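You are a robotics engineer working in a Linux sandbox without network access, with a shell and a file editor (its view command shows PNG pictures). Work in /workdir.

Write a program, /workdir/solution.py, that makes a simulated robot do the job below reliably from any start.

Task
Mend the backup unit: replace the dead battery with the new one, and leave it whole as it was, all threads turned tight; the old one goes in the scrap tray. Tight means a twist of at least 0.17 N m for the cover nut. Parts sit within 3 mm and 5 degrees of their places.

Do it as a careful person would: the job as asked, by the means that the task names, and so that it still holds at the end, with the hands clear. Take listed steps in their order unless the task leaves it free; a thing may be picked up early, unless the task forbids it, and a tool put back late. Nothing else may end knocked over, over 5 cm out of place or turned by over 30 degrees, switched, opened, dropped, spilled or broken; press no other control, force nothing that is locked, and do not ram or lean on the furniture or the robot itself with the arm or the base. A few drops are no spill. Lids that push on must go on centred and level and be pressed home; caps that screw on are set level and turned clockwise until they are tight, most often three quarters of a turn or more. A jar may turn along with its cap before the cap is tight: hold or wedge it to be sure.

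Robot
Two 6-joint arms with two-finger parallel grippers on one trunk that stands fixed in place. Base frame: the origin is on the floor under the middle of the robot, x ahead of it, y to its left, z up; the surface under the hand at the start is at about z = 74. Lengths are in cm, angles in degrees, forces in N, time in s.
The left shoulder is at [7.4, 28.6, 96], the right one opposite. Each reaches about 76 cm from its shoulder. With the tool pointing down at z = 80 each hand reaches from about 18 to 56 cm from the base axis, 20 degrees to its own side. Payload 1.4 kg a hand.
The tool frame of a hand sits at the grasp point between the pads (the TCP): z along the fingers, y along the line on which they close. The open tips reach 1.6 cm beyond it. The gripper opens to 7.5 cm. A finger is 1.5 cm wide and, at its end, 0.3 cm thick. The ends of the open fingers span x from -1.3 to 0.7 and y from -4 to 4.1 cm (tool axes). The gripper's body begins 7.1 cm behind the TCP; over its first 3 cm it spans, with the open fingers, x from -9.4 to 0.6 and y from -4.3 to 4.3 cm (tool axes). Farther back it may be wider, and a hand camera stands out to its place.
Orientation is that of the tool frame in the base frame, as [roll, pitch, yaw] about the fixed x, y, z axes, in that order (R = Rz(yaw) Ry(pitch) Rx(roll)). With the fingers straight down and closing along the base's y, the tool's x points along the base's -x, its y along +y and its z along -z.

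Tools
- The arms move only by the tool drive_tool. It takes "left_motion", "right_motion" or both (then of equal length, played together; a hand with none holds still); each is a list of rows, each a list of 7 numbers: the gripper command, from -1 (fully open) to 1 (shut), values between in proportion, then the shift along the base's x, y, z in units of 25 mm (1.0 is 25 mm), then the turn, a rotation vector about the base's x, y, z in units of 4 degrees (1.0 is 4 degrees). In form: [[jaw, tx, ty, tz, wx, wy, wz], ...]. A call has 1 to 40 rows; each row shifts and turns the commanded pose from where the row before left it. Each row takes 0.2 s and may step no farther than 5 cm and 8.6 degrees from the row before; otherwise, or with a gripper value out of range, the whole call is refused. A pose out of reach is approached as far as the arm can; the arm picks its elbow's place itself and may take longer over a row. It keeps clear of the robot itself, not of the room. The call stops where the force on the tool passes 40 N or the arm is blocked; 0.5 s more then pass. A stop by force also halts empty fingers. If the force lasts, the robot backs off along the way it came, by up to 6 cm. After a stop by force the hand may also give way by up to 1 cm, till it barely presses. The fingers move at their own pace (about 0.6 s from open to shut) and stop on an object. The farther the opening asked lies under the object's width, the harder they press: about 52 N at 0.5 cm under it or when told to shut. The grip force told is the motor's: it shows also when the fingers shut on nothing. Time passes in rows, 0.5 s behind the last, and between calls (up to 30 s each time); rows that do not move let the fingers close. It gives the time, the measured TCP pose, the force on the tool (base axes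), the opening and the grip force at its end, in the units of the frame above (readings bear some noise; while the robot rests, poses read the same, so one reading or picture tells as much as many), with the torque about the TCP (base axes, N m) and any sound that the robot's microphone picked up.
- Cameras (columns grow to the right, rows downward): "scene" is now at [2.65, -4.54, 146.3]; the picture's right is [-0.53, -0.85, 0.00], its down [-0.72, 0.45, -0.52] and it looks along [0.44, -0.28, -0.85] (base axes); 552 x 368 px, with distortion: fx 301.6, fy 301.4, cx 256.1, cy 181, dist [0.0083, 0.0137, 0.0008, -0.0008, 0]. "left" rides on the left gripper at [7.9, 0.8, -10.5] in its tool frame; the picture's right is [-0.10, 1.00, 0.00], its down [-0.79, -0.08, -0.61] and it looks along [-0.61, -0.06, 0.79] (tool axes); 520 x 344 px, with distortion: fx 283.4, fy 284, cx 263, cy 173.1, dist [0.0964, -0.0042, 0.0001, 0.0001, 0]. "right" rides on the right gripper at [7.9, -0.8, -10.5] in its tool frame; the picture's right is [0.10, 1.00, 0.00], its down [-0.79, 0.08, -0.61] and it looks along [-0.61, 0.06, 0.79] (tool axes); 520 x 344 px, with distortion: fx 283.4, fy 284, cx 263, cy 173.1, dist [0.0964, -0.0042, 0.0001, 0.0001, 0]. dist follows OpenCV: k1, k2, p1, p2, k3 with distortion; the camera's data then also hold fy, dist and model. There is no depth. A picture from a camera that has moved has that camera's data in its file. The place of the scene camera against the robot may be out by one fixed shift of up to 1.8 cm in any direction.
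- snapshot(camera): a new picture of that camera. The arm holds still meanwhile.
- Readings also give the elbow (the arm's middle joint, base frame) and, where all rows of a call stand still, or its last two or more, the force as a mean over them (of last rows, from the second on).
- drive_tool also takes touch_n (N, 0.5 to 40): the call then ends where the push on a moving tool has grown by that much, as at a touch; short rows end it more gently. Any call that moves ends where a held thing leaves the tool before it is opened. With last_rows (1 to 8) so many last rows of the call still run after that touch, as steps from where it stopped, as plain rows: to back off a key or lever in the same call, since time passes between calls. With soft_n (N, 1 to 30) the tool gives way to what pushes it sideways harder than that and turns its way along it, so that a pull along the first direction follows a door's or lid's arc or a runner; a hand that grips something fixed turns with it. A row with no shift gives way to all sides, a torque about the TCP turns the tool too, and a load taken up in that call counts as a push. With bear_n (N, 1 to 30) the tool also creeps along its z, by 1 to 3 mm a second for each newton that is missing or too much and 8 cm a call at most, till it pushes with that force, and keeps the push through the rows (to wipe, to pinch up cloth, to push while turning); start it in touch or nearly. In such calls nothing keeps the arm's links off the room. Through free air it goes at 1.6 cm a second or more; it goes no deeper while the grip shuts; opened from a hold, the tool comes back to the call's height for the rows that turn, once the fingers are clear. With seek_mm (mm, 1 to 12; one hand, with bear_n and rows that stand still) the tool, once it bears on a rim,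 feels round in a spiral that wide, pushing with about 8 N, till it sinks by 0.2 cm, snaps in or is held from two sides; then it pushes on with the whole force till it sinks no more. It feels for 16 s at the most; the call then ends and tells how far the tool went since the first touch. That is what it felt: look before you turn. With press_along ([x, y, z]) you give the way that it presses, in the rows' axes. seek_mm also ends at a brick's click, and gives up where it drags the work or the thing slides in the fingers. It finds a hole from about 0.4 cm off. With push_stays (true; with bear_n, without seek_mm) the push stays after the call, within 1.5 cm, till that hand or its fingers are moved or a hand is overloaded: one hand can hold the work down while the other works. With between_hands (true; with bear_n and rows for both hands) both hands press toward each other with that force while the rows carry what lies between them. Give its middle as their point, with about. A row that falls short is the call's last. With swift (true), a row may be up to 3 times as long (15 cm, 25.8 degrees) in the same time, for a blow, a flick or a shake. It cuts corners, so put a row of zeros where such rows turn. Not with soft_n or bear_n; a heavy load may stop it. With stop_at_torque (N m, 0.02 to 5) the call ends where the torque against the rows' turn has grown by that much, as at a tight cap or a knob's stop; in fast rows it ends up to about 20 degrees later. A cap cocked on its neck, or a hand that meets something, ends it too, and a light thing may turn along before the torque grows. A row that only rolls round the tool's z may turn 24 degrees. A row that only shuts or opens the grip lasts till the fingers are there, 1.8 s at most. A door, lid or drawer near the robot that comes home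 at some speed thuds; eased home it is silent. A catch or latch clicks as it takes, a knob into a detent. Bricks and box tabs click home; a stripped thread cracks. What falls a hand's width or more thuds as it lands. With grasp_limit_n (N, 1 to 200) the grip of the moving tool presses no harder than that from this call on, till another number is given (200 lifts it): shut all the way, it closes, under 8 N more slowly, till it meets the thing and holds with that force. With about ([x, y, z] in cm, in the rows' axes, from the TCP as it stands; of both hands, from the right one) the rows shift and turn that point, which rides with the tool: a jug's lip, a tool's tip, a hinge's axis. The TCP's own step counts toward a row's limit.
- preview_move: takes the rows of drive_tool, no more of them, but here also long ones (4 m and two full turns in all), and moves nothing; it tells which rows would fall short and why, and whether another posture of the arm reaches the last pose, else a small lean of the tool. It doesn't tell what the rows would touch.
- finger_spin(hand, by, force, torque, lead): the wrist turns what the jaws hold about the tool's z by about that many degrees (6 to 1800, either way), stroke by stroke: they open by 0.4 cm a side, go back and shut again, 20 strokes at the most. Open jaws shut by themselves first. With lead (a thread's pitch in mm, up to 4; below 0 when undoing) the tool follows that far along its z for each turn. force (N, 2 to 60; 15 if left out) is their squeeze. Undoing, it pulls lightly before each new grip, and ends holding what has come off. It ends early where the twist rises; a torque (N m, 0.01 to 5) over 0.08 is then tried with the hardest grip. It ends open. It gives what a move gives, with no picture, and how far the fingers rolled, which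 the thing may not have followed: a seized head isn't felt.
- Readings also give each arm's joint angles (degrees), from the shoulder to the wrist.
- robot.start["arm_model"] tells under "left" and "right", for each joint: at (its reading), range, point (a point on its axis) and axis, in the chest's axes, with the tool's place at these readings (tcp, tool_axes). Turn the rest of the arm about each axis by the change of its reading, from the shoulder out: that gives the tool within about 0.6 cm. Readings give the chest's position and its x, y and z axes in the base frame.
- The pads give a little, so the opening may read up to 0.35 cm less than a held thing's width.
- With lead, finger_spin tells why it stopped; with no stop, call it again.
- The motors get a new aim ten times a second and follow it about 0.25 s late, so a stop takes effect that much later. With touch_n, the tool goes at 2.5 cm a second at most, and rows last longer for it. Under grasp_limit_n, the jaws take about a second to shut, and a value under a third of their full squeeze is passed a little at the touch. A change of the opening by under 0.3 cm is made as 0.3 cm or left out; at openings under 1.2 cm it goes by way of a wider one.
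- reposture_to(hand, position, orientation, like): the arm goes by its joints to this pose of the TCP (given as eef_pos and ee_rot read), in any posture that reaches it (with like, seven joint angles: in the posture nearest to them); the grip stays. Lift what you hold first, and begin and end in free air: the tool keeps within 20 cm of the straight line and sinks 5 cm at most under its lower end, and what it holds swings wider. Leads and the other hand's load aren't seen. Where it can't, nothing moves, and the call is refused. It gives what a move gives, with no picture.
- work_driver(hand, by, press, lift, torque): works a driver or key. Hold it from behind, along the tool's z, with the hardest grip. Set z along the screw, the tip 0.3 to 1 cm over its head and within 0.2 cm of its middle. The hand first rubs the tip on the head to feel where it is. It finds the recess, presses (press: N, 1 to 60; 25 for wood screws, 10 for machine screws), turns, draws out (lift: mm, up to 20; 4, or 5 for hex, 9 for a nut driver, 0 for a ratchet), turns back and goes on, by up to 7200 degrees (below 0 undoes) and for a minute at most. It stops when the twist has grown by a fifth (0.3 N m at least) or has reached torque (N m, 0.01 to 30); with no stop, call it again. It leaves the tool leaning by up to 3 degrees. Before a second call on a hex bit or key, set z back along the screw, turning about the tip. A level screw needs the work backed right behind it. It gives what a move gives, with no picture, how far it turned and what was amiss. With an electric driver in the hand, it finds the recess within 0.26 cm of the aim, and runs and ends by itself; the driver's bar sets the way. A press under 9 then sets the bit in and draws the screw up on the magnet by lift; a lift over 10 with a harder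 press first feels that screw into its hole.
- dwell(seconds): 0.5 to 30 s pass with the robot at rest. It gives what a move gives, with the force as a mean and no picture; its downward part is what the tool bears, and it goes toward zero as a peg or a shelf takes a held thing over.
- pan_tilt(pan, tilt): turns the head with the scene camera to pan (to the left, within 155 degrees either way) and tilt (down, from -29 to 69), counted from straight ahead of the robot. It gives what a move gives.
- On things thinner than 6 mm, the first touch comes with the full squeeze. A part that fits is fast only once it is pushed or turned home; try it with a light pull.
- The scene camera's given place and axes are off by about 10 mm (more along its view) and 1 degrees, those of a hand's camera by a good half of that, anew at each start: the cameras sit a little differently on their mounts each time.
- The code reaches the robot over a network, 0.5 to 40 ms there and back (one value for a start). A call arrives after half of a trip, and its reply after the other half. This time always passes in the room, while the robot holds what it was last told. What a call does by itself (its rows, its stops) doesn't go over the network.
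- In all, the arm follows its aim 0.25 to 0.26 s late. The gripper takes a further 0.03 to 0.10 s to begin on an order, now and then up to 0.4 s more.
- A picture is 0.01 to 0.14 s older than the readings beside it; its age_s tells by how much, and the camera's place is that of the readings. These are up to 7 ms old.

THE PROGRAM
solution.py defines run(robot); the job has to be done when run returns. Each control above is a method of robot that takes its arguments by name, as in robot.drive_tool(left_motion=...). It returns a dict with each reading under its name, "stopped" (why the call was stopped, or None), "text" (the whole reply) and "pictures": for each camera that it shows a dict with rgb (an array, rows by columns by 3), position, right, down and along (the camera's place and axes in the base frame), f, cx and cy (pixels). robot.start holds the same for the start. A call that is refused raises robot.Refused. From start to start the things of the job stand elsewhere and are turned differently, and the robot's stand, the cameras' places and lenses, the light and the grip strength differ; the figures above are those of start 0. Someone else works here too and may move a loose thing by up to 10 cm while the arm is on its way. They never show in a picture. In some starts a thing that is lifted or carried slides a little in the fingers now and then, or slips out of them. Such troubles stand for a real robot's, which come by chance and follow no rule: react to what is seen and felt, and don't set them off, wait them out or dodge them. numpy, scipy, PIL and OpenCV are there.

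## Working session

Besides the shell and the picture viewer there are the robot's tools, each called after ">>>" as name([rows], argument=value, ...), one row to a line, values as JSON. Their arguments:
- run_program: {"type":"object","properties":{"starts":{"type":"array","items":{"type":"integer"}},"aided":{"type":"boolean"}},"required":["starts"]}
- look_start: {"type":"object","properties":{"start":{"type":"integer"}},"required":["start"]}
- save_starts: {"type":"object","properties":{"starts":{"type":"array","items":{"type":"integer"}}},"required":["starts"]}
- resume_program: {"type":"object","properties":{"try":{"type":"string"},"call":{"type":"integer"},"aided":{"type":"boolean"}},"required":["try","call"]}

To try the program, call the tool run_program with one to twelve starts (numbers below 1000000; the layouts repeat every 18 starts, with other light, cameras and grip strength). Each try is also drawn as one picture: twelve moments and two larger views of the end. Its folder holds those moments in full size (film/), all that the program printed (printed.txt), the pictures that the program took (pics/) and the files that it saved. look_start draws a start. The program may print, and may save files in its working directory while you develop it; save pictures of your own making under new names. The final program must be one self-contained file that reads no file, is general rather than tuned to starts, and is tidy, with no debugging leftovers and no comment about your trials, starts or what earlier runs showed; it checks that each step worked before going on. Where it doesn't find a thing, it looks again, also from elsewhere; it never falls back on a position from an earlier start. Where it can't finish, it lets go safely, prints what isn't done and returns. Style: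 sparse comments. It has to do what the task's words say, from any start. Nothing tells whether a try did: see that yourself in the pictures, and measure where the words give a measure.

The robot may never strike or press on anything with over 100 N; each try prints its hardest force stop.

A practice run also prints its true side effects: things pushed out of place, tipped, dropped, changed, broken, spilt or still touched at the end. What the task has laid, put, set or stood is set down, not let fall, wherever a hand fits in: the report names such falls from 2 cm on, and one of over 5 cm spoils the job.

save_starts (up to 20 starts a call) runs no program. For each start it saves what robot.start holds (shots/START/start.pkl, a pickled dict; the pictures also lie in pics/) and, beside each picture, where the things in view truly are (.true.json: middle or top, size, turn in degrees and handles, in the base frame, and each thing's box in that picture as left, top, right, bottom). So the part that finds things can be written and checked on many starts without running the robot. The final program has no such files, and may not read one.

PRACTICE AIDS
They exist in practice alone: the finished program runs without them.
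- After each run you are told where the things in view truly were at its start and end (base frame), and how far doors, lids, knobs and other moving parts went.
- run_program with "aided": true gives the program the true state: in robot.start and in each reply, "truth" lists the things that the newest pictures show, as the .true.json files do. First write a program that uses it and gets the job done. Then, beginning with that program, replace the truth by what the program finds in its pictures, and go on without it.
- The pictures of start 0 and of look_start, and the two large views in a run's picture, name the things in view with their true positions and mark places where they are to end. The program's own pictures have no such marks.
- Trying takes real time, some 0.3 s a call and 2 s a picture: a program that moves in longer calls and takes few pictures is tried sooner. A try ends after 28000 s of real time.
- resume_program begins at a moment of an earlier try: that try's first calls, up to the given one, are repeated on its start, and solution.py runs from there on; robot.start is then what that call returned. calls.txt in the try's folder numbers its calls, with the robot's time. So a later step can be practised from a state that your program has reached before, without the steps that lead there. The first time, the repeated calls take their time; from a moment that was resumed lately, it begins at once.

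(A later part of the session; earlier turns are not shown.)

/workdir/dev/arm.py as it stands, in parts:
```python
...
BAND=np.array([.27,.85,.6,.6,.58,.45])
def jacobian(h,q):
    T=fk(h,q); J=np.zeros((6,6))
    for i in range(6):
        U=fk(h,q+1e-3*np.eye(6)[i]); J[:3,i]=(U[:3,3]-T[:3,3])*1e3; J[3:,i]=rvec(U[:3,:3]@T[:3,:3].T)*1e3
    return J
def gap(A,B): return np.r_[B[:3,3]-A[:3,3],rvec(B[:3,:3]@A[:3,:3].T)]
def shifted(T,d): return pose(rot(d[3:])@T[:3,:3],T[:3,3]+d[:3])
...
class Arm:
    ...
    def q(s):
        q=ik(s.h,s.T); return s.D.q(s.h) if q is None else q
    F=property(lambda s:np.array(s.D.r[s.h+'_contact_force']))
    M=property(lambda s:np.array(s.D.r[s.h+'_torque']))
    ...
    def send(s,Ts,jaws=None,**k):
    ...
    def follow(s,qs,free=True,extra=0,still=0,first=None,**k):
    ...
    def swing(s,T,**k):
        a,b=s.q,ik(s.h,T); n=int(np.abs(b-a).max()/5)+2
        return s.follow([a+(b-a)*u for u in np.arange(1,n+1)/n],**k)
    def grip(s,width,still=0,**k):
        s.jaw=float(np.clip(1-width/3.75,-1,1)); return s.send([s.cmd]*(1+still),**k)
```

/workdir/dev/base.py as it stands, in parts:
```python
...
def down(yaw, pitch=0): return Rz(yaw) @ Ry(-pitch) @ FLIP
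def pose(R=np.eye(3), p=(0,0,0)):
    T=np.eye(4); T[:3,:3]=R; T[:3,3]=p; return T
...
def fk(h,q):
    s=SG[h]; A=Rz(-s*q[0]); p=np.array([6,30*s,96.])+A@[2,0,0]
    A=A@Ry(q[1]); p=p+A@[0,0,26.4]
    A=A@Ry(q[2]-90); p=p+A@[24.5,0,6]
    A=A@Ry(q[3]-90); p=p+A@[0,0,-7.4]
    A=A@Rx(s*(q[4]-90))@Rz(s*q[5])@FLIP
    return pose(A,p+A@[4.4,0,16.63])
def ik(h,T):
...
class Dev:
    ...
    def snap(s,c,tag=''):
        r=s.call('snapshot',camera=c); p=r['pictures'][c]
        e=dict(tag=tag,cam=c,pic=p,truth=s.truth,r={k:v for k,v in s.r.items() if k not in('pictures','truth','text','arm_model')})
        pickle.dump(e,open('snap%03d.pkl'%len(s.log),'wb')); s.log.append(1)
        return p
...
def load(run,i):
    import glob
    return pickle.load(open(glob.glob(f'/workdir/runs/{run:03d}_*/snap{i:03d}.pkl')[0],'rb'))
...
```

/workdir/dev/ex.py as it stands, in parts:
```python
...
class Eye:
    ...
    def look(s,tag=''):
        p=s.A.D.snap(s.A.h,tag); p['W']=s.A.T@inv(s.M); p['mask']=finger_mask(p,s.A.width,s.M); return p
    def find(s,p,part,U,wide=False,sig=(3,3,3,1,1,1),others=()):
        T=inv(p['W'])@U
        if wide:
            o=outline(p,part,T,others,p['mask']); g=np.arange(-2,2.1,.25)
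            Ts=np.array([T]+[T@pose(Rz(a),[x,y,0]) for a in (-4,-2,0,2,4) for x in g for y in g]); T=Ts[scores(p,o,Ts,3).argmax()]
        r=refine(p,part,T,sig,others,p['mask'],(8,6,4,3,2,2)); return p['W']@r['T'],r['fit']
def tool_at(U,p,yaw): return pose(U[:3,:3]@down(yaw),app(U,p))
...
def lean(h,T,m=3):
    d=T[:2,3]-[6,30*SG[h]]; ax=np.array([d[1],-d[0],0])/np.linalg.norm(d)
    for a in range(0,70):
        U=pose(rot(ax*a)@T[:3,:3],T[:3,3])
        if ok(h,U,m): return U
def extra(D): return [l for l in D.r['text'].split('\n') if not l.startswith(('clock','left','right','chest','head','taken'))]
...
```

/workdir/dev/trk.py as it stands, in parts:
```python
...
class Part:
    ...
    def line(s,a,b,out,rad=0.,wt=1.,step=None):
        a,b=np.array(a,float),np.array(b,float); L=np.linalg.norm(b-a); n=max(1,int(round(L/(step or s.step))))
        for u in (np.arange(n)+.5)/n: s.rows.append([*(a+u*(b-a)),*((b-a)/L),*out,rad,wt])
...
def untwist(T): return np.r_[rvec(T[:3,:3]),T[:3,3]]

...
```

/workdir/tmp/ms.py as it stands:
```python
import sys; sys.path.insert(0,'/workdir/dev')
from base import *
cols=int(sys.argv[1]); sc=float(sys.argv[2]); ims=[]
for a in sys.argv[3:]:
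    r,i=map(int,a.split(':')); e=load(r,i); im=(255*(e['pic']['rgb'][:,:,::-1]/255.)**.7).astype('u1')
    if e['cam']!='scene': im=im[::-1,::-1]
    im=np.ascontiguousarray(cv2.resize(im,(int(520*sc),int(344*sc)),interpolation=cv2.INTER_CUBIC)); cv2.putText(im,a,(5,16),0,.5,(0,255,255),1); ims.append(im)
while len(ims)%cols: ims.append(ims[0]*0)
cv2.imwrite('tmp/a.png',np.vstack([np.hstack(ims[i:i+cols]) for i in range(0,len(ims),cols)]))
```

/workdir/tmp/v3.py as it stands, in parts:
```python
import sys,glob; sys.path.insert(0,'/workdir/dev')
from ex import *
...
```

>>> resume_program(try="014_start4", call=225, aided=true)

```text
start 4: the program ran to its end; ended at 435 s after 47 calls; force stops 0; side effects: ups bridge is still touched; picture: runs/017_start4/film.png
truly, at the start (base frame, cm): backup unit case middle [41.5, 34.4, 78.9], turned -62.0 degrees; new battery middle [56.4, 0.7, 76.8], turned -168.0 degrees; backup unit cover middle [41.5, 34.4, 81.5], turned -62.0 degrees; cover nut middle [35.4, 39.4, 83.6], turned -62.0 degrees; cover nut middle [42.0, 26.6, 83.6], turned -62.0 degrees; scrap tray top [40.5, -16.5, 74.4], turned -88.0 degrees; scrap tray middle [40.5, -16.5, 75.7], turned -88.0 degrees; folded orange t-shirt middle [50.7, -47.7, 76.9], turned -89.0 degrees; folded orange t-shirt middle [52.5, -48.4, 74.9], turned -91.0 degrees
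truly, at the end (base frame, cm): backup unit case middle [41.4, 34.4, 78.9], turned -62.0 degrees; new battery middle [56.4, 0.7, 76.8], turned -168.0 degrees; clamp bar middle [50.1, 43.0, 75.2], turned -90.0 degrees; backup unit cover middle [40.0, 9.0, 77.5], turned -90.0 degrees; contact bridge middle [33.2, 14.3, 101.2], turned -180.0 degrees; cover nut middle [51.0, 15.4, 74.8], turned -37.0 degrees; cover nut middle [51.9, 20.3, 74.8], turned -10.0 degrees; dead battery middle [39.5, 33.4, 77.6], turned -62.0 degrees; scrap tray top [40.5, -16.5, 74.4], turned -88.0 degrees; scrap tray middle [40.5, -16.5, 75.7], turned -88.0 degrees; folded orange t-shirt middle [50.7, -47.7, 76.9], turned -89.0 degrees
mount fit 0.81
   0.83 0.71 [ 0.54 -0.41 -0.31  0.07  0.56  7.86]
   0.76 0.75 [ 1.18  0.31  0.74 -0.24  0.23  4.87]
   0.76 0.79 [ 0.63 -0.07 -0.33 -0.25 -0.03  2.05]
   0.74 0.80 [ 0.41  0.17 -0.02 -0.1   0.3   1.35]
   0.76 0.82 [ 0.17  0.29  0.38 -0.12  0.08  1.53]
0.8 [ 0.18 -0.21  0.19 -0.    0.01  1.06] [-0.8  1.2  1.8] []
0.3 [-0.22  0.09  0.07 -0.09 -0.08  0.56] [2.2 0.7 3.4] []
0 [-0.12  0.09  0.08 -0.08 -0.06  0.54] [3.1 1.2 5.5] []
   0.75 0.77 [-0.11  0.02  0.02 -0.06 -0.17  0.72]
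-0.5 [-0.11  0.02  0.02 -0.07 -0.17  0.68] [1.3 1.5 7.8] []
-1 [-0.11  0.02  0.02 -0.07 -0.17  0.66] [ 3.3  0.9 10.1] []
   0.75 0.77 [-0.05 -0.11 -0.   -0.04 -0.16  0.73]
-1.5 [-0.05 -0.11 -0.   -0.08 -0.15  0.7 ] [ 4.6  1.8 13.2] []
-2 [-0.05 -0.21  0.   -0.04 -0.14  0.65] [ 5.3  0.6 15.3] []
   0.75 0.77 [-0.1  -0.25  0.05 -0.03 -0.17  0.73]
-3 [ 0.2  -0.35  0.06 -0.01 -0.14  0.67] [ 5.1  1.  20.3] []
-4 [ 0.2  -0.35  0.06 -0.02 -0.15  0.58] [ 3.7  1.1 24.9] []
   0.75 0.78 [ 0.21 -0.28  0.12 -0.03 -0.15  0.72]
-5 [ 0.21 -0.28  0.32 -0.19 -0.08  0.69] [-0.2 -0.1 28.1] []
-6 [-0.19 -0.28  0.32 -0.17 -0.39  0.44] [ 0.   0.9 30.9] []
-7 [-0.49 -0.18  0.31 -0.23 -0.52  0.16] [ 2.2  0.3 35.8] []
   0.29 0.79 [-0.68  1.03  0.79 -0.1  -0.34  0.48]
-3 [0.73 0.24 0.63 0.02 0.13 1.17] [ 4.3 -0.6 15.8] []
0 [ 0.54 -0.76  0.75  0.13  0.1   1.23] [-5.3 -0.5  7.6] []
0.5 [ 0.54 -0.57  0.45  0.2   0.05  1.3 ] [-4.6 -2.1  5.6] []
1 [ 0.14 -0.47  0.44  0.14 -0.03  1.34] [-5.3 -0.2  1.8] []
1.5 [-0.16 -0.37  0.34  0.16 -0.18  1.44] [-5.  -1.1 -0.1] []
2 [-0.26  0.13  0.12 -0.08 -0.2   1.95] [ 0.3 -0.7 -2.5] []
2.5 [ 0.14  0.03  0.13 -0.04 -0.09  2.54] [-0.7 -0.1 -2.8] []
3 [-0.16  0.03  0.13 -0.09 -0.21  2.7 ] [ 0.   1.2 -3.4] []
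4 [ 0.04  0.03  0.03 -0.07  0.01  3.96] [-1.  -0.4 -2.1] []
```

```bash
cd /workdir; n=$(ls runs/017_start4/*.pkl | wc -l); python tmp/ms.py 2 1.5 17:$((n-3)) 17:$((n-2)) 17:$((n-1)) 17:$((n-4))
```

```text
(no output)
```

View /workdir/tmp/a.png

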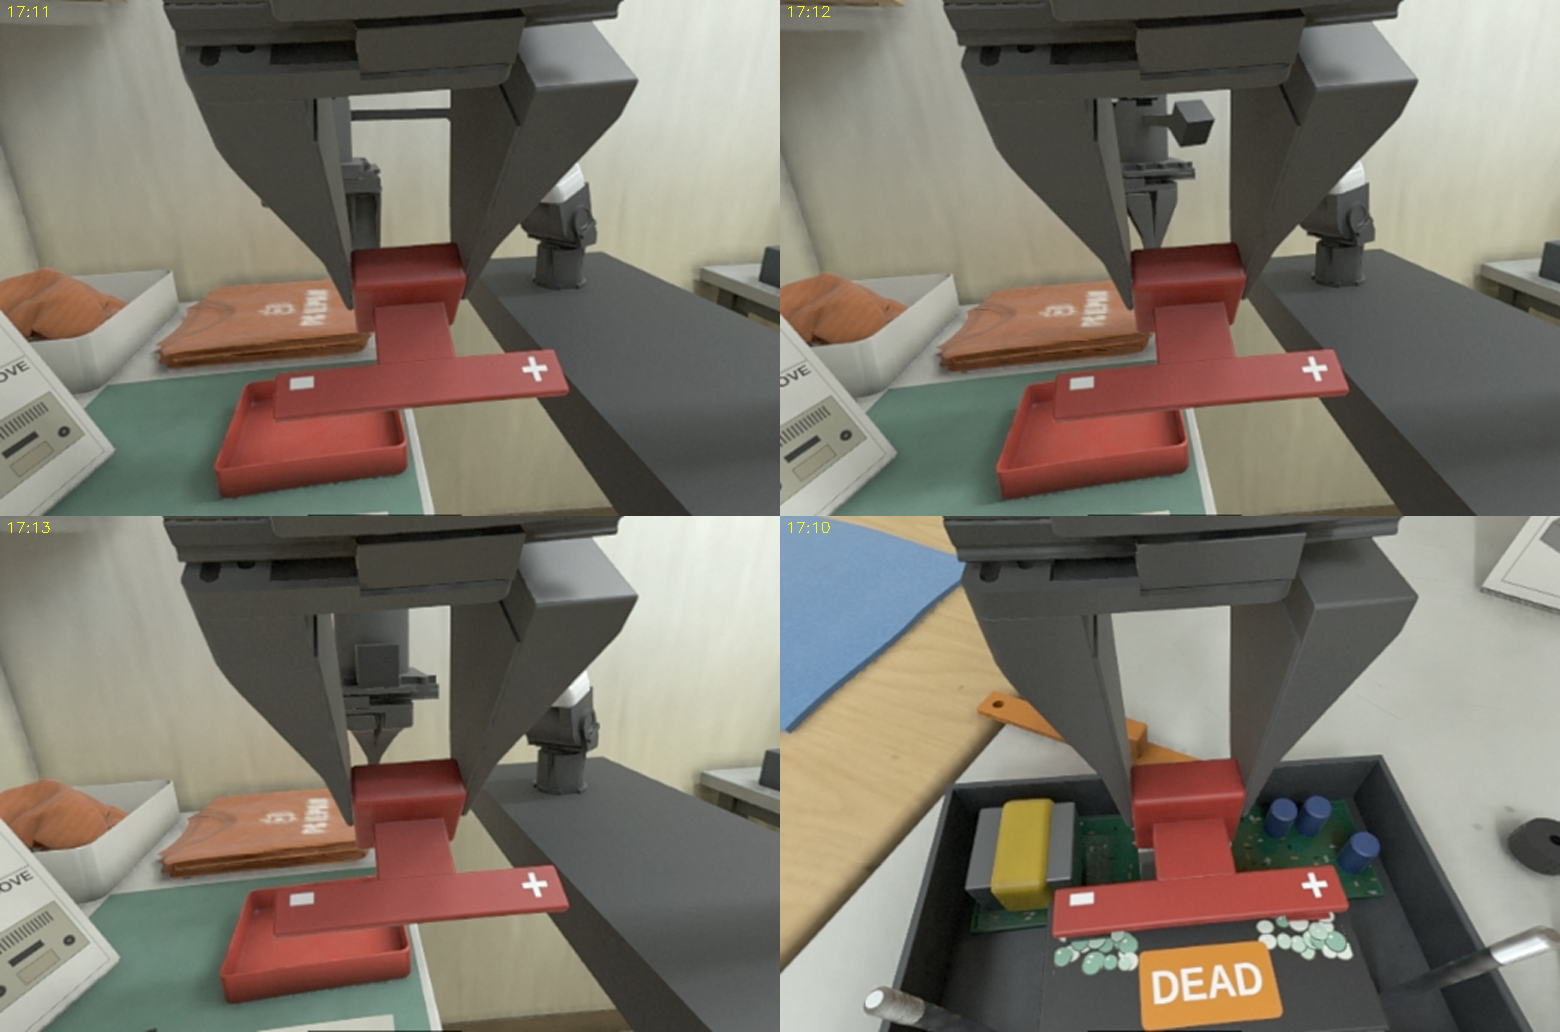

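```bash
cd /workdir; cat > solution.py <<'E'
import sys; sys.path.insert(0,'/workdir/dev')
from ex import *
def run(robot):
    D=Dev(robot,False); h='left'; A=Arm(D,h); U=pose(Rz(-62.2),[41.5,34.5,74.06]); E=Eye(A)
    G=inv(tool_at(np.eye(4),[0,2.65,8],90))
    def see():
        nonlocal U,G
        p=E.look(); Wi=inv(p['W']); B,f2=E.find(p,BRIDGE,A.T@G,sig=(3,3,3,.3,.3,.3)); G=inv(A.T)@B
        U,f=E.find(p,CASE,U,others=[(BRIDGE,Wi@B),(DEAD,Wi@U)],sig=(1,1,1,.3,.3,.3)); print('   %.2f %.2f'%(f,f2),untwist(inv(U)@B))
    see()
    for dy in (-.25,0):
        for z in (4,2,1.4,1.4): A.line(U@pose(p=[0,dy,z])@inv(G))
        see(); A.line(U@pose(p=[0,dy,.9])@inv(G),free=False); t=D.r['clock']
        A.send([A.cmd]*3,bear_n=20,seek_mm=4); print(D.r['clock']-t,A.F,extra(D)); see(); A.dir[:]=0
        for z in (0,.5,1,1.5,2,2.5,3,4):
            A.line(U@pose(p=[0,0,z])@inv(G),free=False,still=2); print(z,untwist(inv(U)@A.T@G),A.F,extra(D)); 
    A.swing(pose(down(0),[33,25,95]))
    B=Arm(D,'right'); B.grip(7.5)
    for yaw in (0,-90):
        B.swing(pose(down(yaw),[30,-12,90])); A.swing(lean(h,pose(down(-90,30),[25,14,112])) if 0 else lean(h,pose(down(-70,25),[28,10,108]))); E.look('other')
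    A.swing(pose(down(0),[33,25,95]))
    for pit in (55,65):
        B.swing(pose(down(0,20),[50,-25,92])); T=pose(down(5,pit),[66,-24,84]); B.swing(T)
        for z in np.arange(83,74.9,-1):
            B.line(pose(T[:3,:3],[66,-24,z]),free=z>81); print(pit,z,B.T[:3,3],B.F,'cam z %.2f'%app(B.T,[7.9,-.8,-10.5])[2])
            if B.T[2,3]>z+1.6: break
        D.snap('right'); B.line(T,free=False)
E
```

```text
(no output)
```

>>> resume_program(try="014_start4", call=225, aided=true)

```text
start 4: the program ran to its end; ended at 492 s after 68 calls; force stops 0; side effects: ups bridge is still touched; picture: runs/018_start4/film.png
truly, at the start (base frame, cm): backup unit case middle [41.5, 34.4, 78.9], turned -62.0 degrees; new battery middle [56.4, 0.7, 76.8], turned -168.0 degrees; backup unit cover middle [41.5, 34.4, 81.5], turned -62.0 degrees; cover nut middle [35.4, 39.4, 83.6], turned -62.0 degrees; cover nut middle [42.0, 26.6, 83.6], turned -62.0 degrees; scrap tray top [40.5, -16.5, 74.4], turned -88.0 degrees; scrap tray middle [40.5, -16.5, 75.7], turned -88.0 degrees; folded orange t-shirt middle [50.7, -47.7, 76.9], turned -89.0 degrees; folded orange t-shirt middle [52.5, -48.4, 74.9], turned -91.0 degrees
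truly, at the end (base frame, cm): backup unit case middle [41.4, 34.4, 78.9], turned -62.0 degrees; new battery middle [56.4, 0.7, 76.8], turned -168.0 degrees; clamp bar middle [50.1, 43.0, 75.2], turned -90.0 degrees; backup unit cover middle [40.0, 9.0, 77.5], turned -90.0 degrees; contact bridge middle [32.5, 24.7, 92.3], turned -91.0 degrees; cover nut middle [51.0, 15.4, 74.8], turned -37.0 degrees; cover nut middle [51.9, 20.3, 74.8], turned -10.0 degrees; dead battery middle [39.5, 33.4, 77.6], turned -62.0 degrees; scrap tray top [40.5, -16.5, 74.4], turned -88.0 degrees; orange t-shirt middle [82.7, -43.4, 78.8], its own corners (two of the hem, then the upper outer ends) [[73.3, -44.2, 74.8], [83.7, -41.4, 74.6], [74.7, -56.3, 75.6], [75.8, -37.4, 74.5]], the middle of its top edge [93.8, -46.6, 74.8], 12% lying open; backup unit leaflet middle [78.5, -0.3, 87.3], turned -107.0 degrees; scrap tray middle [40.5, -16.5, 75.7], turned -88.0 degrees; washing basket middle [83.5, -45.6, 78.2], turned -90.0 degrees; folded orange t-shirt middle [50.7, -47.7, 76.9], turned -89.0 degrees; folded orange t-shirt middle [52.5, -48.4, 74.9], turned -91.0 degrees
mount fit 0.81
   0.84 0.71 [ 0.5  -0.39 -0.31  0.07  0.55  7.86]
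   0.74 0.77 [ 0.71 -0.24  0.49 -0.19 -0.05  1.57]
18.600000000000023 [-4.4 -0.5  9.8] ['the left tool went since the first touch: [-0.03, -0.06, 0.0]']
   0.76 0.80 [ 1.23 -0.53 -0.74  0.09  0.21 -0.04]
0 [-0.28  0.08 -0.49  0.06  0.11 -0.04] [-5.1 -0.7 13.5] []
0.5 [ 0.02 -0.02 -0.48  0.03  0.12  0.01] [3.5 1.4 8.9] []
1 [ 0.02 -0.02 -0.58  0.04  0.14  0.11] [-5.4 -1.1  3.1] []
1.5 [ 0.02 -0.02 -0.48  0.02  0.14  0.15] [-6.2 -0.5  2.3] []
2 [-0.08  0.08 -0.48  0.    0.11  0.23] [-4.7  0.3 -0.6] []
2.5 [-0.28 -0.12 -0.18  0.1   0.02  0.29] [-4.6 -0.2 -0.9] []
3 [-0.39  0.08 -0.09 -0.04 -0.01  0.39] [-3.6 -0.6 -2. ] []
4 [-0.98  0.38 -0.31  0.08 -0.24  1.16] [ 0.8  1.1 -2.2] []
   0.75 0.79 [-0.03 -0.2  -0.12  0.15 -0.11  0.66]
18.5 [-0.4  0.4 12.1] ['the left tool went since the first touch: [-0.03, 0.0, 0.0]']
   0.74 0.81 [ 1.63 -1.01 -0.48  0.39  0.79  0.65]
0 [ 0.63 -0.5  -0.11  0.33  0.61  0.66] [-2.5 -0.5 10.8] []
0.5 [ 1.32 -0.7   0.01  0.38  0.76  0.77] [5.4 0.8 2.8] []
1 [-0.68 -0.   -0.04 -0.02 -0.59  0.99] [0.6 0.2 0.8] []
1.5 [ 0.12 -0.2   0.08  0.14  0.07  1.43] [-2.9 -0.7 -0.8] []
2 [ 0.13 -0.3  -0.12  0.12  0.07  1.61] [ 3.   0.3 -2.6] []
2.5 [-0.08 -0.2  -0.03  0.04 -0.14  1.98] [-3.  -0.8 -1.3] []
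3 [-0.17 -0.1  -0.23  0.15 -0.12  2.6 ] [ 1.2 -0.3 -2.5] []
4 [-0.17 -0.1  -0.13  0.   -0.22  3.46] [ 0.4 -0.4 -2.2] []
55 83.0 [ 65.85 -24.02  82.74] [-1.4  0.5  1.6] cam z 82.41
55 82.0 [ 66.09 -24.11  82.08] [-3.3 -0.1  2.2] cam z 81.59
55 81.0 [ 66.02 -24.08  81.08] [0.7 0.3 2.6] cam z 80.60
55 80.0 [ 66.05 -23.92  80.12] [-0.1 -0.3  3.1] cam z 79.58
55 79.0 [ 66.06 -24.13  78.99] [-0.5  0.3  1. ] cam z 78.51
55 78.0 [ 66.1  -24.    78.17] [-2.7  0.3  2.7] cam z 77.68
55 77.0 [ 65.98 -23.93  76.93] [-2.3 -0.4  2.5] cam z 76.47
55 76.0 [ 65.98 -24.05  76.04] [-3.8 -0.4  2.7] cam z 75.62
55 75.0 [ 66.2  -23.86  75.53] [-8.9 -1.4  4.1] cam z 74.96
65 83.0 [ 65.83 -24.14  82.86] [-4.7 -0.4  3.5] cam z 80.09
65 82.0 [ 66.   -23.98  81.92] [-6.9 -0.8  2. ] cam z 79.22
65 81.0 [ 66.21 -23.82  81.39] [-6.8  0.   2.8] cam z 78.51
65 80.0 [ 66.13 -23.85  80.06] [-1.7 -0.8  3. ] cam z 77.23
65 79.0 [ 66.   -24.12  79.05] [-4.5 -0.4  2.5] cam z 76.35
65 78.0 [ 66.03 -23.87  78.14] [-4.8 -0.5  2.4] cam z 75.44
65 77.0 [ 66.4  -24.05  78.11] [-7.4 -0.4  9.1] cam z 75.27
65 76.0 [ 66.36 -23.88  78.05] [-10.5  -1.5  16.5] cam z 75.22
```

```bash
cd /workdir; python - <<'E'
s=open('dev/arm.py').read()
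s=s.replace("""        q=ik(s.h,s.T); return s.D.q(s.h) if q is None else q
""","""        q=s.D.q(s.h); W=np.array([200,200,200,33,33,33])[:,None]*jacobian(s.h,q)
        return q+np.linalg.solve(W.T@W+1100*np.eye(6),W.T@(gap(fk(s.h,q),s.T)*[200,200,200,33,33,33]))
""")
s+='''    def nudge(s,T,point=(0,0,0),sig=(.05,.05,.1,.6,.6,.4),**k):
        q=s.q; P=pose(p=point); J=jacobian(s.h,q); r=s.T[:3,:3]@np.array(point,float); J[:3]+=np.cross(np.radians(J[3:].T),r).T
        J/=np.array(sig)[:,None]; e=gap(s.T@P,T@P)/sig; best=(e@e,np.zeros(6))
        for m in range(1,64):
            use=np.array([m>>j&1 for j in range(6)],bool); dq=np.zeros(6); dq[use]=np.linalg.lstsq(J[:,use],e,rcond=None)[0]; dq[np.abs(dq)<.07]=0
            noise=(dq!=0)*np.where(np.sign(dq)==s.dir,.05,.12)*(.4+BAND)
            cost=((J@dq-e)**2).sum()+((J*noise)**2).sum()
            if cost<best[0]: best=(cost,dq)
        s.last=best[1]
        return s.follow([q+best[1]],**k)
'''
open('dev/arm.py','w').write(s)
E
cat > solution.py <<'E'
import sys; sys.path.insert(0,'/workdir/dev')
from arm import *
def run(robot):
    D=Dev(robot,False); rng=np.random.default_rng(0); L=[]
    A=Arm(D,'left'); A.grip(0)
    for yaw,pit,p in ((-60,10,[51,18,88]),(30,0,[42,30,88])):
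        T0=pose(down(yaw,pit),p); A.swing(T0); R=[]
        for i in range(14):
            T=shifted(T0,np.r_[rng.normal(size=3)*[1.,1.,.5],rng.normal(size=3)*2]); e=[]
            A.line(shifted(T,np.r_[0,0,2,0,0,0])); A.line(T); e.append(gap(T,A.T))
            for k in range(4):
                if k==3: T=shifted(T,np.r_[0,0,-.5,0,0,0])
                q=A.q; d=A.dir.copy(); A.nudge(T); e.append(gap(T,A.T)); L.append((A.last,A.q-q,d))
            R.append(e)
        R=np.array(R); print(np.sqrt((R**2).mean(0))*[10,10,10,1,1,1]); print(A.x.T, A.q-D.q('left'))
    pickle.dump(L,open('L.pkl','wb'))
E
```

```text
(no output)
```

>>> run_program(starts=[4,8,12], aided=true)

```text
start 4: the program ran to its end; ended at 141 s after 171 calls; force stops 0; side effects: none; picture: runs/019_start4/film.png
truly, at the start (base frame, cm): backup unit case middle [41.5, 34.4, 78.9], turned -62.0 degrees; new battery middle [56.4, 0.7, 76.8], turned -168.0 degrees; backup unit cover middle [41.5, 34.4, 81.5], turned -62.0 degrees; cover nut middle [35.4, 39.4, 83.6], turned -62.0 degrees; cover nut middle [42.0, 26.6, 83.6], turned -62.0 degrees; scrap tray top [40.5, -16.5, 74.4], turned -88.0 degrees; scrap tray middle [40.5, -16.5, 75.7], turned -88.0 degrees; folded orange t-shirt middle [50.7, -47.7, 76.9], turned -89.0 degrees; folded orange t-shirt middle [52.5, -48.4, 74.9], turned -91.0 degrees
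truly, at the end (base frame, cm): backup unit case middle [41.5, 34.4, 78.9], turned -62.0 degrees; new battery middle [56.4, 0.7, 76.8], turned -168.0 degrees; backup unit cover middle [41.5, 34.4, 81.5], turned -62.0 degrees; cover nut middle [35.4, 39.4, 83.6], turned -62.0 degrees; cover nut middle [42.0, 26.6, 83.6], turned -62.0 degrees; scrap tray top [40.5, -16.5, 74.4], turned -88.0 degrees; scrap tray middle [40.5, -16.5, 75.7], turned -88.0 degrees; folded orange t-shirt middle [50.7, -47.7, 76.9], turned -89.0 degrees; folded orange t-shirt middle [52.5, -48.4, 74.9], turned -91.0 degrees; screen cloth middle [53.2, 70.2, 74.3], its own corners [[43.7, 59.5, 74.3], [63.4, 60.6, 74.3], [62.3, 80.4, 74.3], [42.6, 79.3, 74.3]], 100% lying open
[[1.34 0.9  2.67 0.2  0.34 0.22]
 [1.11 0.65 2.73 0.25 0.35 0.11]
 [0.62 0.55 1.76 0.25 0.4  0.14]
 [0.48 0.62 1.37 0.27 0.49 0.15]
 [1.01 0.52 2.53 0.29 0.52 0.17]]
[[ 0.01  0.06  0.34 -0.4  -0.1   0.07]
 [ 0.16  0.97  0.48  0.61  0.46  0.3 ]] [ 0.01 -0.04  0.02  0.01  0.02 -0.02]
[[1.53 0.69 1.77 0.14 0.41 0.14]
 [1.55 0.52 2.3  0.23 0.41 0.11]
 [0.64 0.42 1.36 0.3  0.43 0.18]
 [0.93 0.5  0.97 0.23 0.44 0.13]
 [0.96 0.38 1.68 0.29 0.37 0.12]]
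[[ 0.14 -0.02  0.02 -0.22 -0.04  0.09]
 [ 0.23  1.01  0.55  0.57  0.56  0.26]] [-0.03  0.01  0.    0.    0.    0.04]

start 8: the program ran to its end; ended at 141 s after 171 calls; force stops 0; side effects: none; picture: runs/019_start8/film.png
truly, at the start (base frame, cm): backup unit case middle [53.0, 13.8, 78.9], turned -66.0 degrees; new battery middle [59.2, -5.5, 76.8], turned -91.0 degrees; backup unit cover middle [53.0, 13.8, 81.5], turned -66.0 degrees; cover nut middle [47.3, 19.1, 83.6], turned -66.0 degrees; cover nut middle [53.1, 5.9, 83.6], turned -66.0 degrees; scrap tray top [44.8, -17.2, 74.4], turned -86.0 degrees; scrap tray middle [44.8, -17.2, 75.7], turned -86.0 degrees
truly, at the end (base frame, cm): backup unit case middle [53.0, 13.8, 78.9], turned -66.0 degrees; new battery middle [59.2, -5.5, 76.8], turned -91.0 degrees; backup unit cover middle [53.0, 13.8, 81.5], turned -66.0 degrees; cover nut middle [47.3, 19.1, 83.6], turned -66.0 degrees; cover nut middle [53.1, 5.9, 83.6], turned -66.0 degrees; scrap tray top [44.8, -17.2, 74.4], turned -86.0 degrees; scrap tray middle [44.8, -17.2, 75.7], turned -86.0 degrees; backup unit leaflet middle [79.8, 9.9, 87.3], turned -86.0 degrees; screen cloth middle [53.2, 70.2, 74.3], its own corners [[43.7, 59.5, 74.3], [63.4, 60.6, 74.3], [62.3, 80.4, 74.3], [42.6, 79.3, 74.3]], 100% lying open
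[[1.41 0.7  2.89 0.15 0.41 0.15]
 [1.35 0.84 3.04 0.35 0.45 0.09]
 [0.9  0.49 1.83 0.25 0.36 0.12]
 [0.71 0.45 1.55 0.28 0.44 0.11]
 [0.73 0.46 2.53 0.25 0.59 0.08]]
[[0.01 0.18 0.2  0.02 0.08 0.02]
 [0.24 0.86 0.5  0.62 0.36 0.43]] [-0.03 -0.01 -0.01 -0.03 -0.01  0.03]
[[1.04 0.56 1.47 0.16 0.35 0.16]
 [1.34 0.51 2.08 0.23 0.41 0.16]
 [0.57 0.42 1.33 0.29 0.38 0.17]
 [0.57 0.33 1.   0.28 0.46 0.12]
 [1.23 0.36 1.7  0.36 0.51 0.09]]
[[ 0.01 -0.06  0.18 -0.12  0.04  0.05]
 [ 0.28  0.98  0.56  0.56  0.41  0.35]] [ 0.02  0.02  0.04  0.02  0.03 -0.04]

start 12: the program ran to its end; ended at 137 s after 171 calls; force stops 0; side effects: none; picture: runs/019_start12/film.png
truly, at the start (base frame, cm): backup unit case middle [48.0, 23.2, 78.9], turned -36.0 degrees; new battery middle [59.6, -4.9, 76.8], turned -94.0 degrees; backup unit cover middle [48.0, 23.2, 81.5], turned -36.0 degrees; cover nut middle [40.3, 25.0, 83.6], turned -36.0 degrees; cover nut middle [52.0, 16.5, 83.6], turned -36.0 degrees; scrap tray top [50.7, -20.4, 74.4], turned -96.0 degrees; scrap tray middle [50.7, -20.4, 75.7], turned -96.0 degrees
truly, at the end (base frame, cm): backup unit case middle [48.0, 23.2, 78.9], turned -36.0 degrees; new battery middle [59.6, -4.9, 76.8], turned -94.0 degrees; backup unit cover middle [48.0, 23.2, 81.5], turned -36.0 degrees; cover nut middle [40.3, 25.0, 83.6], turned -36.0 degrees; cover nut middle [52.0, 16.5, 83.6], turned -36.0 degrees; scrap tray top [50.7, -20.4, 74.4], turned -96.0 degrees; scrap tray middle [50.7, -20.4, 75.7], turned -96.0 degrees; screen cloth middle [53.2, 70.2, 74.3], its own corners [[43.7, 59.5, 74.3], [63.4, 60.6, 74.3], [62.3, 80.4, 74.3], [42.6, 79.3, 74.3]], 100% lying open
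[[1.75 1.37 3.37 0.3  0.52 0.09]
 [1.2  0.69 2.07 0.31 0.58 0.15]
 [1.02 0.46 1.28 0.33 0.49 0.1 ]
 [0.73 0.46 1.14 0.33 0.48 0.14]
 [1.03 0.53 2.73 0.39 0.67 0.12]]
[[ 0.02 -0.22 -0.16  0.03 -0.03 -0.01]
 [ 0.19  0.97  0.39  0.83  0.51  0.26]] [ 0.03  0.02 -0.01 -0.03  0.01 -0.05]
[[1.64 0.73 1.61 0.18 0.45 0.25]
 [1.24 0.28 1.93 0.27 0.33 0.21]
 [0.82 0.71 1.58 0.29 0.38 0.17]
 [0.79 0.44 1.13 0.24 0.5  0.16]
 [0.97 0.31 1.85 0.28 0.54 0.19]]
[[ 0.14  0.21  0.05  0.06 -0.04  0.03]
 [ 0.3   1.03  0.32  0.53  0.47  0.36]] [ 0.01 -0.   -0.    0.    0.03 -0.05]
```

```bash
cd /workdir; python - <<'E'
import pickle,numpy as np,glob
np.set_printoptions(precision=2,suppress=True,linewidth=170)
L=sum([pickle.load(open(f,'rb')) for f in glob.glob('runs/019_*/L.pkl')],[])
w,g,d=(np.array(x) for x in zip(*L))
for j in range(6):
    s='j%d idle sd %.2f '%(j+1,g[w[:,j]==0,j].std())
    for name,m in (('same',np.sign(w[:,j])==d[:,j]),('rev',np.sign(w[:,j])==-d[:,j])):
        for lo,hi in ((.05,.2),(.2,.45),(.45,3)):
            k=m&(abs(w[:,j])>lo)&(abs(w[:,j])<=hi); e=((g-w)*np.sign(w))[k,j]
            s+=' | %s n%3d %5.2f+-%.2f'%(name,k.sum(),e.mean() if k.any() else 0,e.std() if k.any() else 0)
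    print(s)
E
```

```text
j1 idle sd 0.07  | same n 25  0.02+-0.06 | same n  1 -0.02+-0.00 | same n  0  0.00+-0.00 | rev n  2 -0.02+-0.06 | rev n  2 -0.02+-0.03 | rev n  0  0.00+-0.00
j2 idle sd 0.21  | same n 33  0.08+-0.21 | same n 44  0.07+-0.25 | same n 16  0.03+-0.30 | rev n  4 -0.03+-0.04 | rev n 32 -0.14+-0.14 | rev n 46 -0.20+-0.24
j3 idle sd 0.17  | same n 25  0.13+-0.29 | same n 28 -0.04+-0.26 | same n 78 -0.09+-0.39 | rev n  0  0.00+-0.00 | rev n  1  0.68+-0.00 | rev n  2  0.28+-0.01
j4 idle sd 0.13  | same n 69  0.06+-0.19 | same n 72 -0.03+-0.25 | same n 86 -0.13+-0.29 | rev n  0  0.00+-0.00 | rev n  0  0.00+-0.00 | rev n  2  0.57+-0.12
j5 idle sd 0.09  | same n 71 -0.01+-0.15 | same n 26 -0.04+-0.15 | same n  1 -0.03+-0.00 | rev n 22  0.08+-0.14 | rev n 31  0.07+-0.14 | rev n 10 -0.02+-0.20
j6 idle sd 0.10  | same n 48  0.03+-0.14 | same n 10 -0.04+-0.12 | same n  0  0.00+-0.00 | rev n 52  0.07+-0.10 | rev n 41 -0.04+-0.15 | rev n  1 -0.34+-0.00
```

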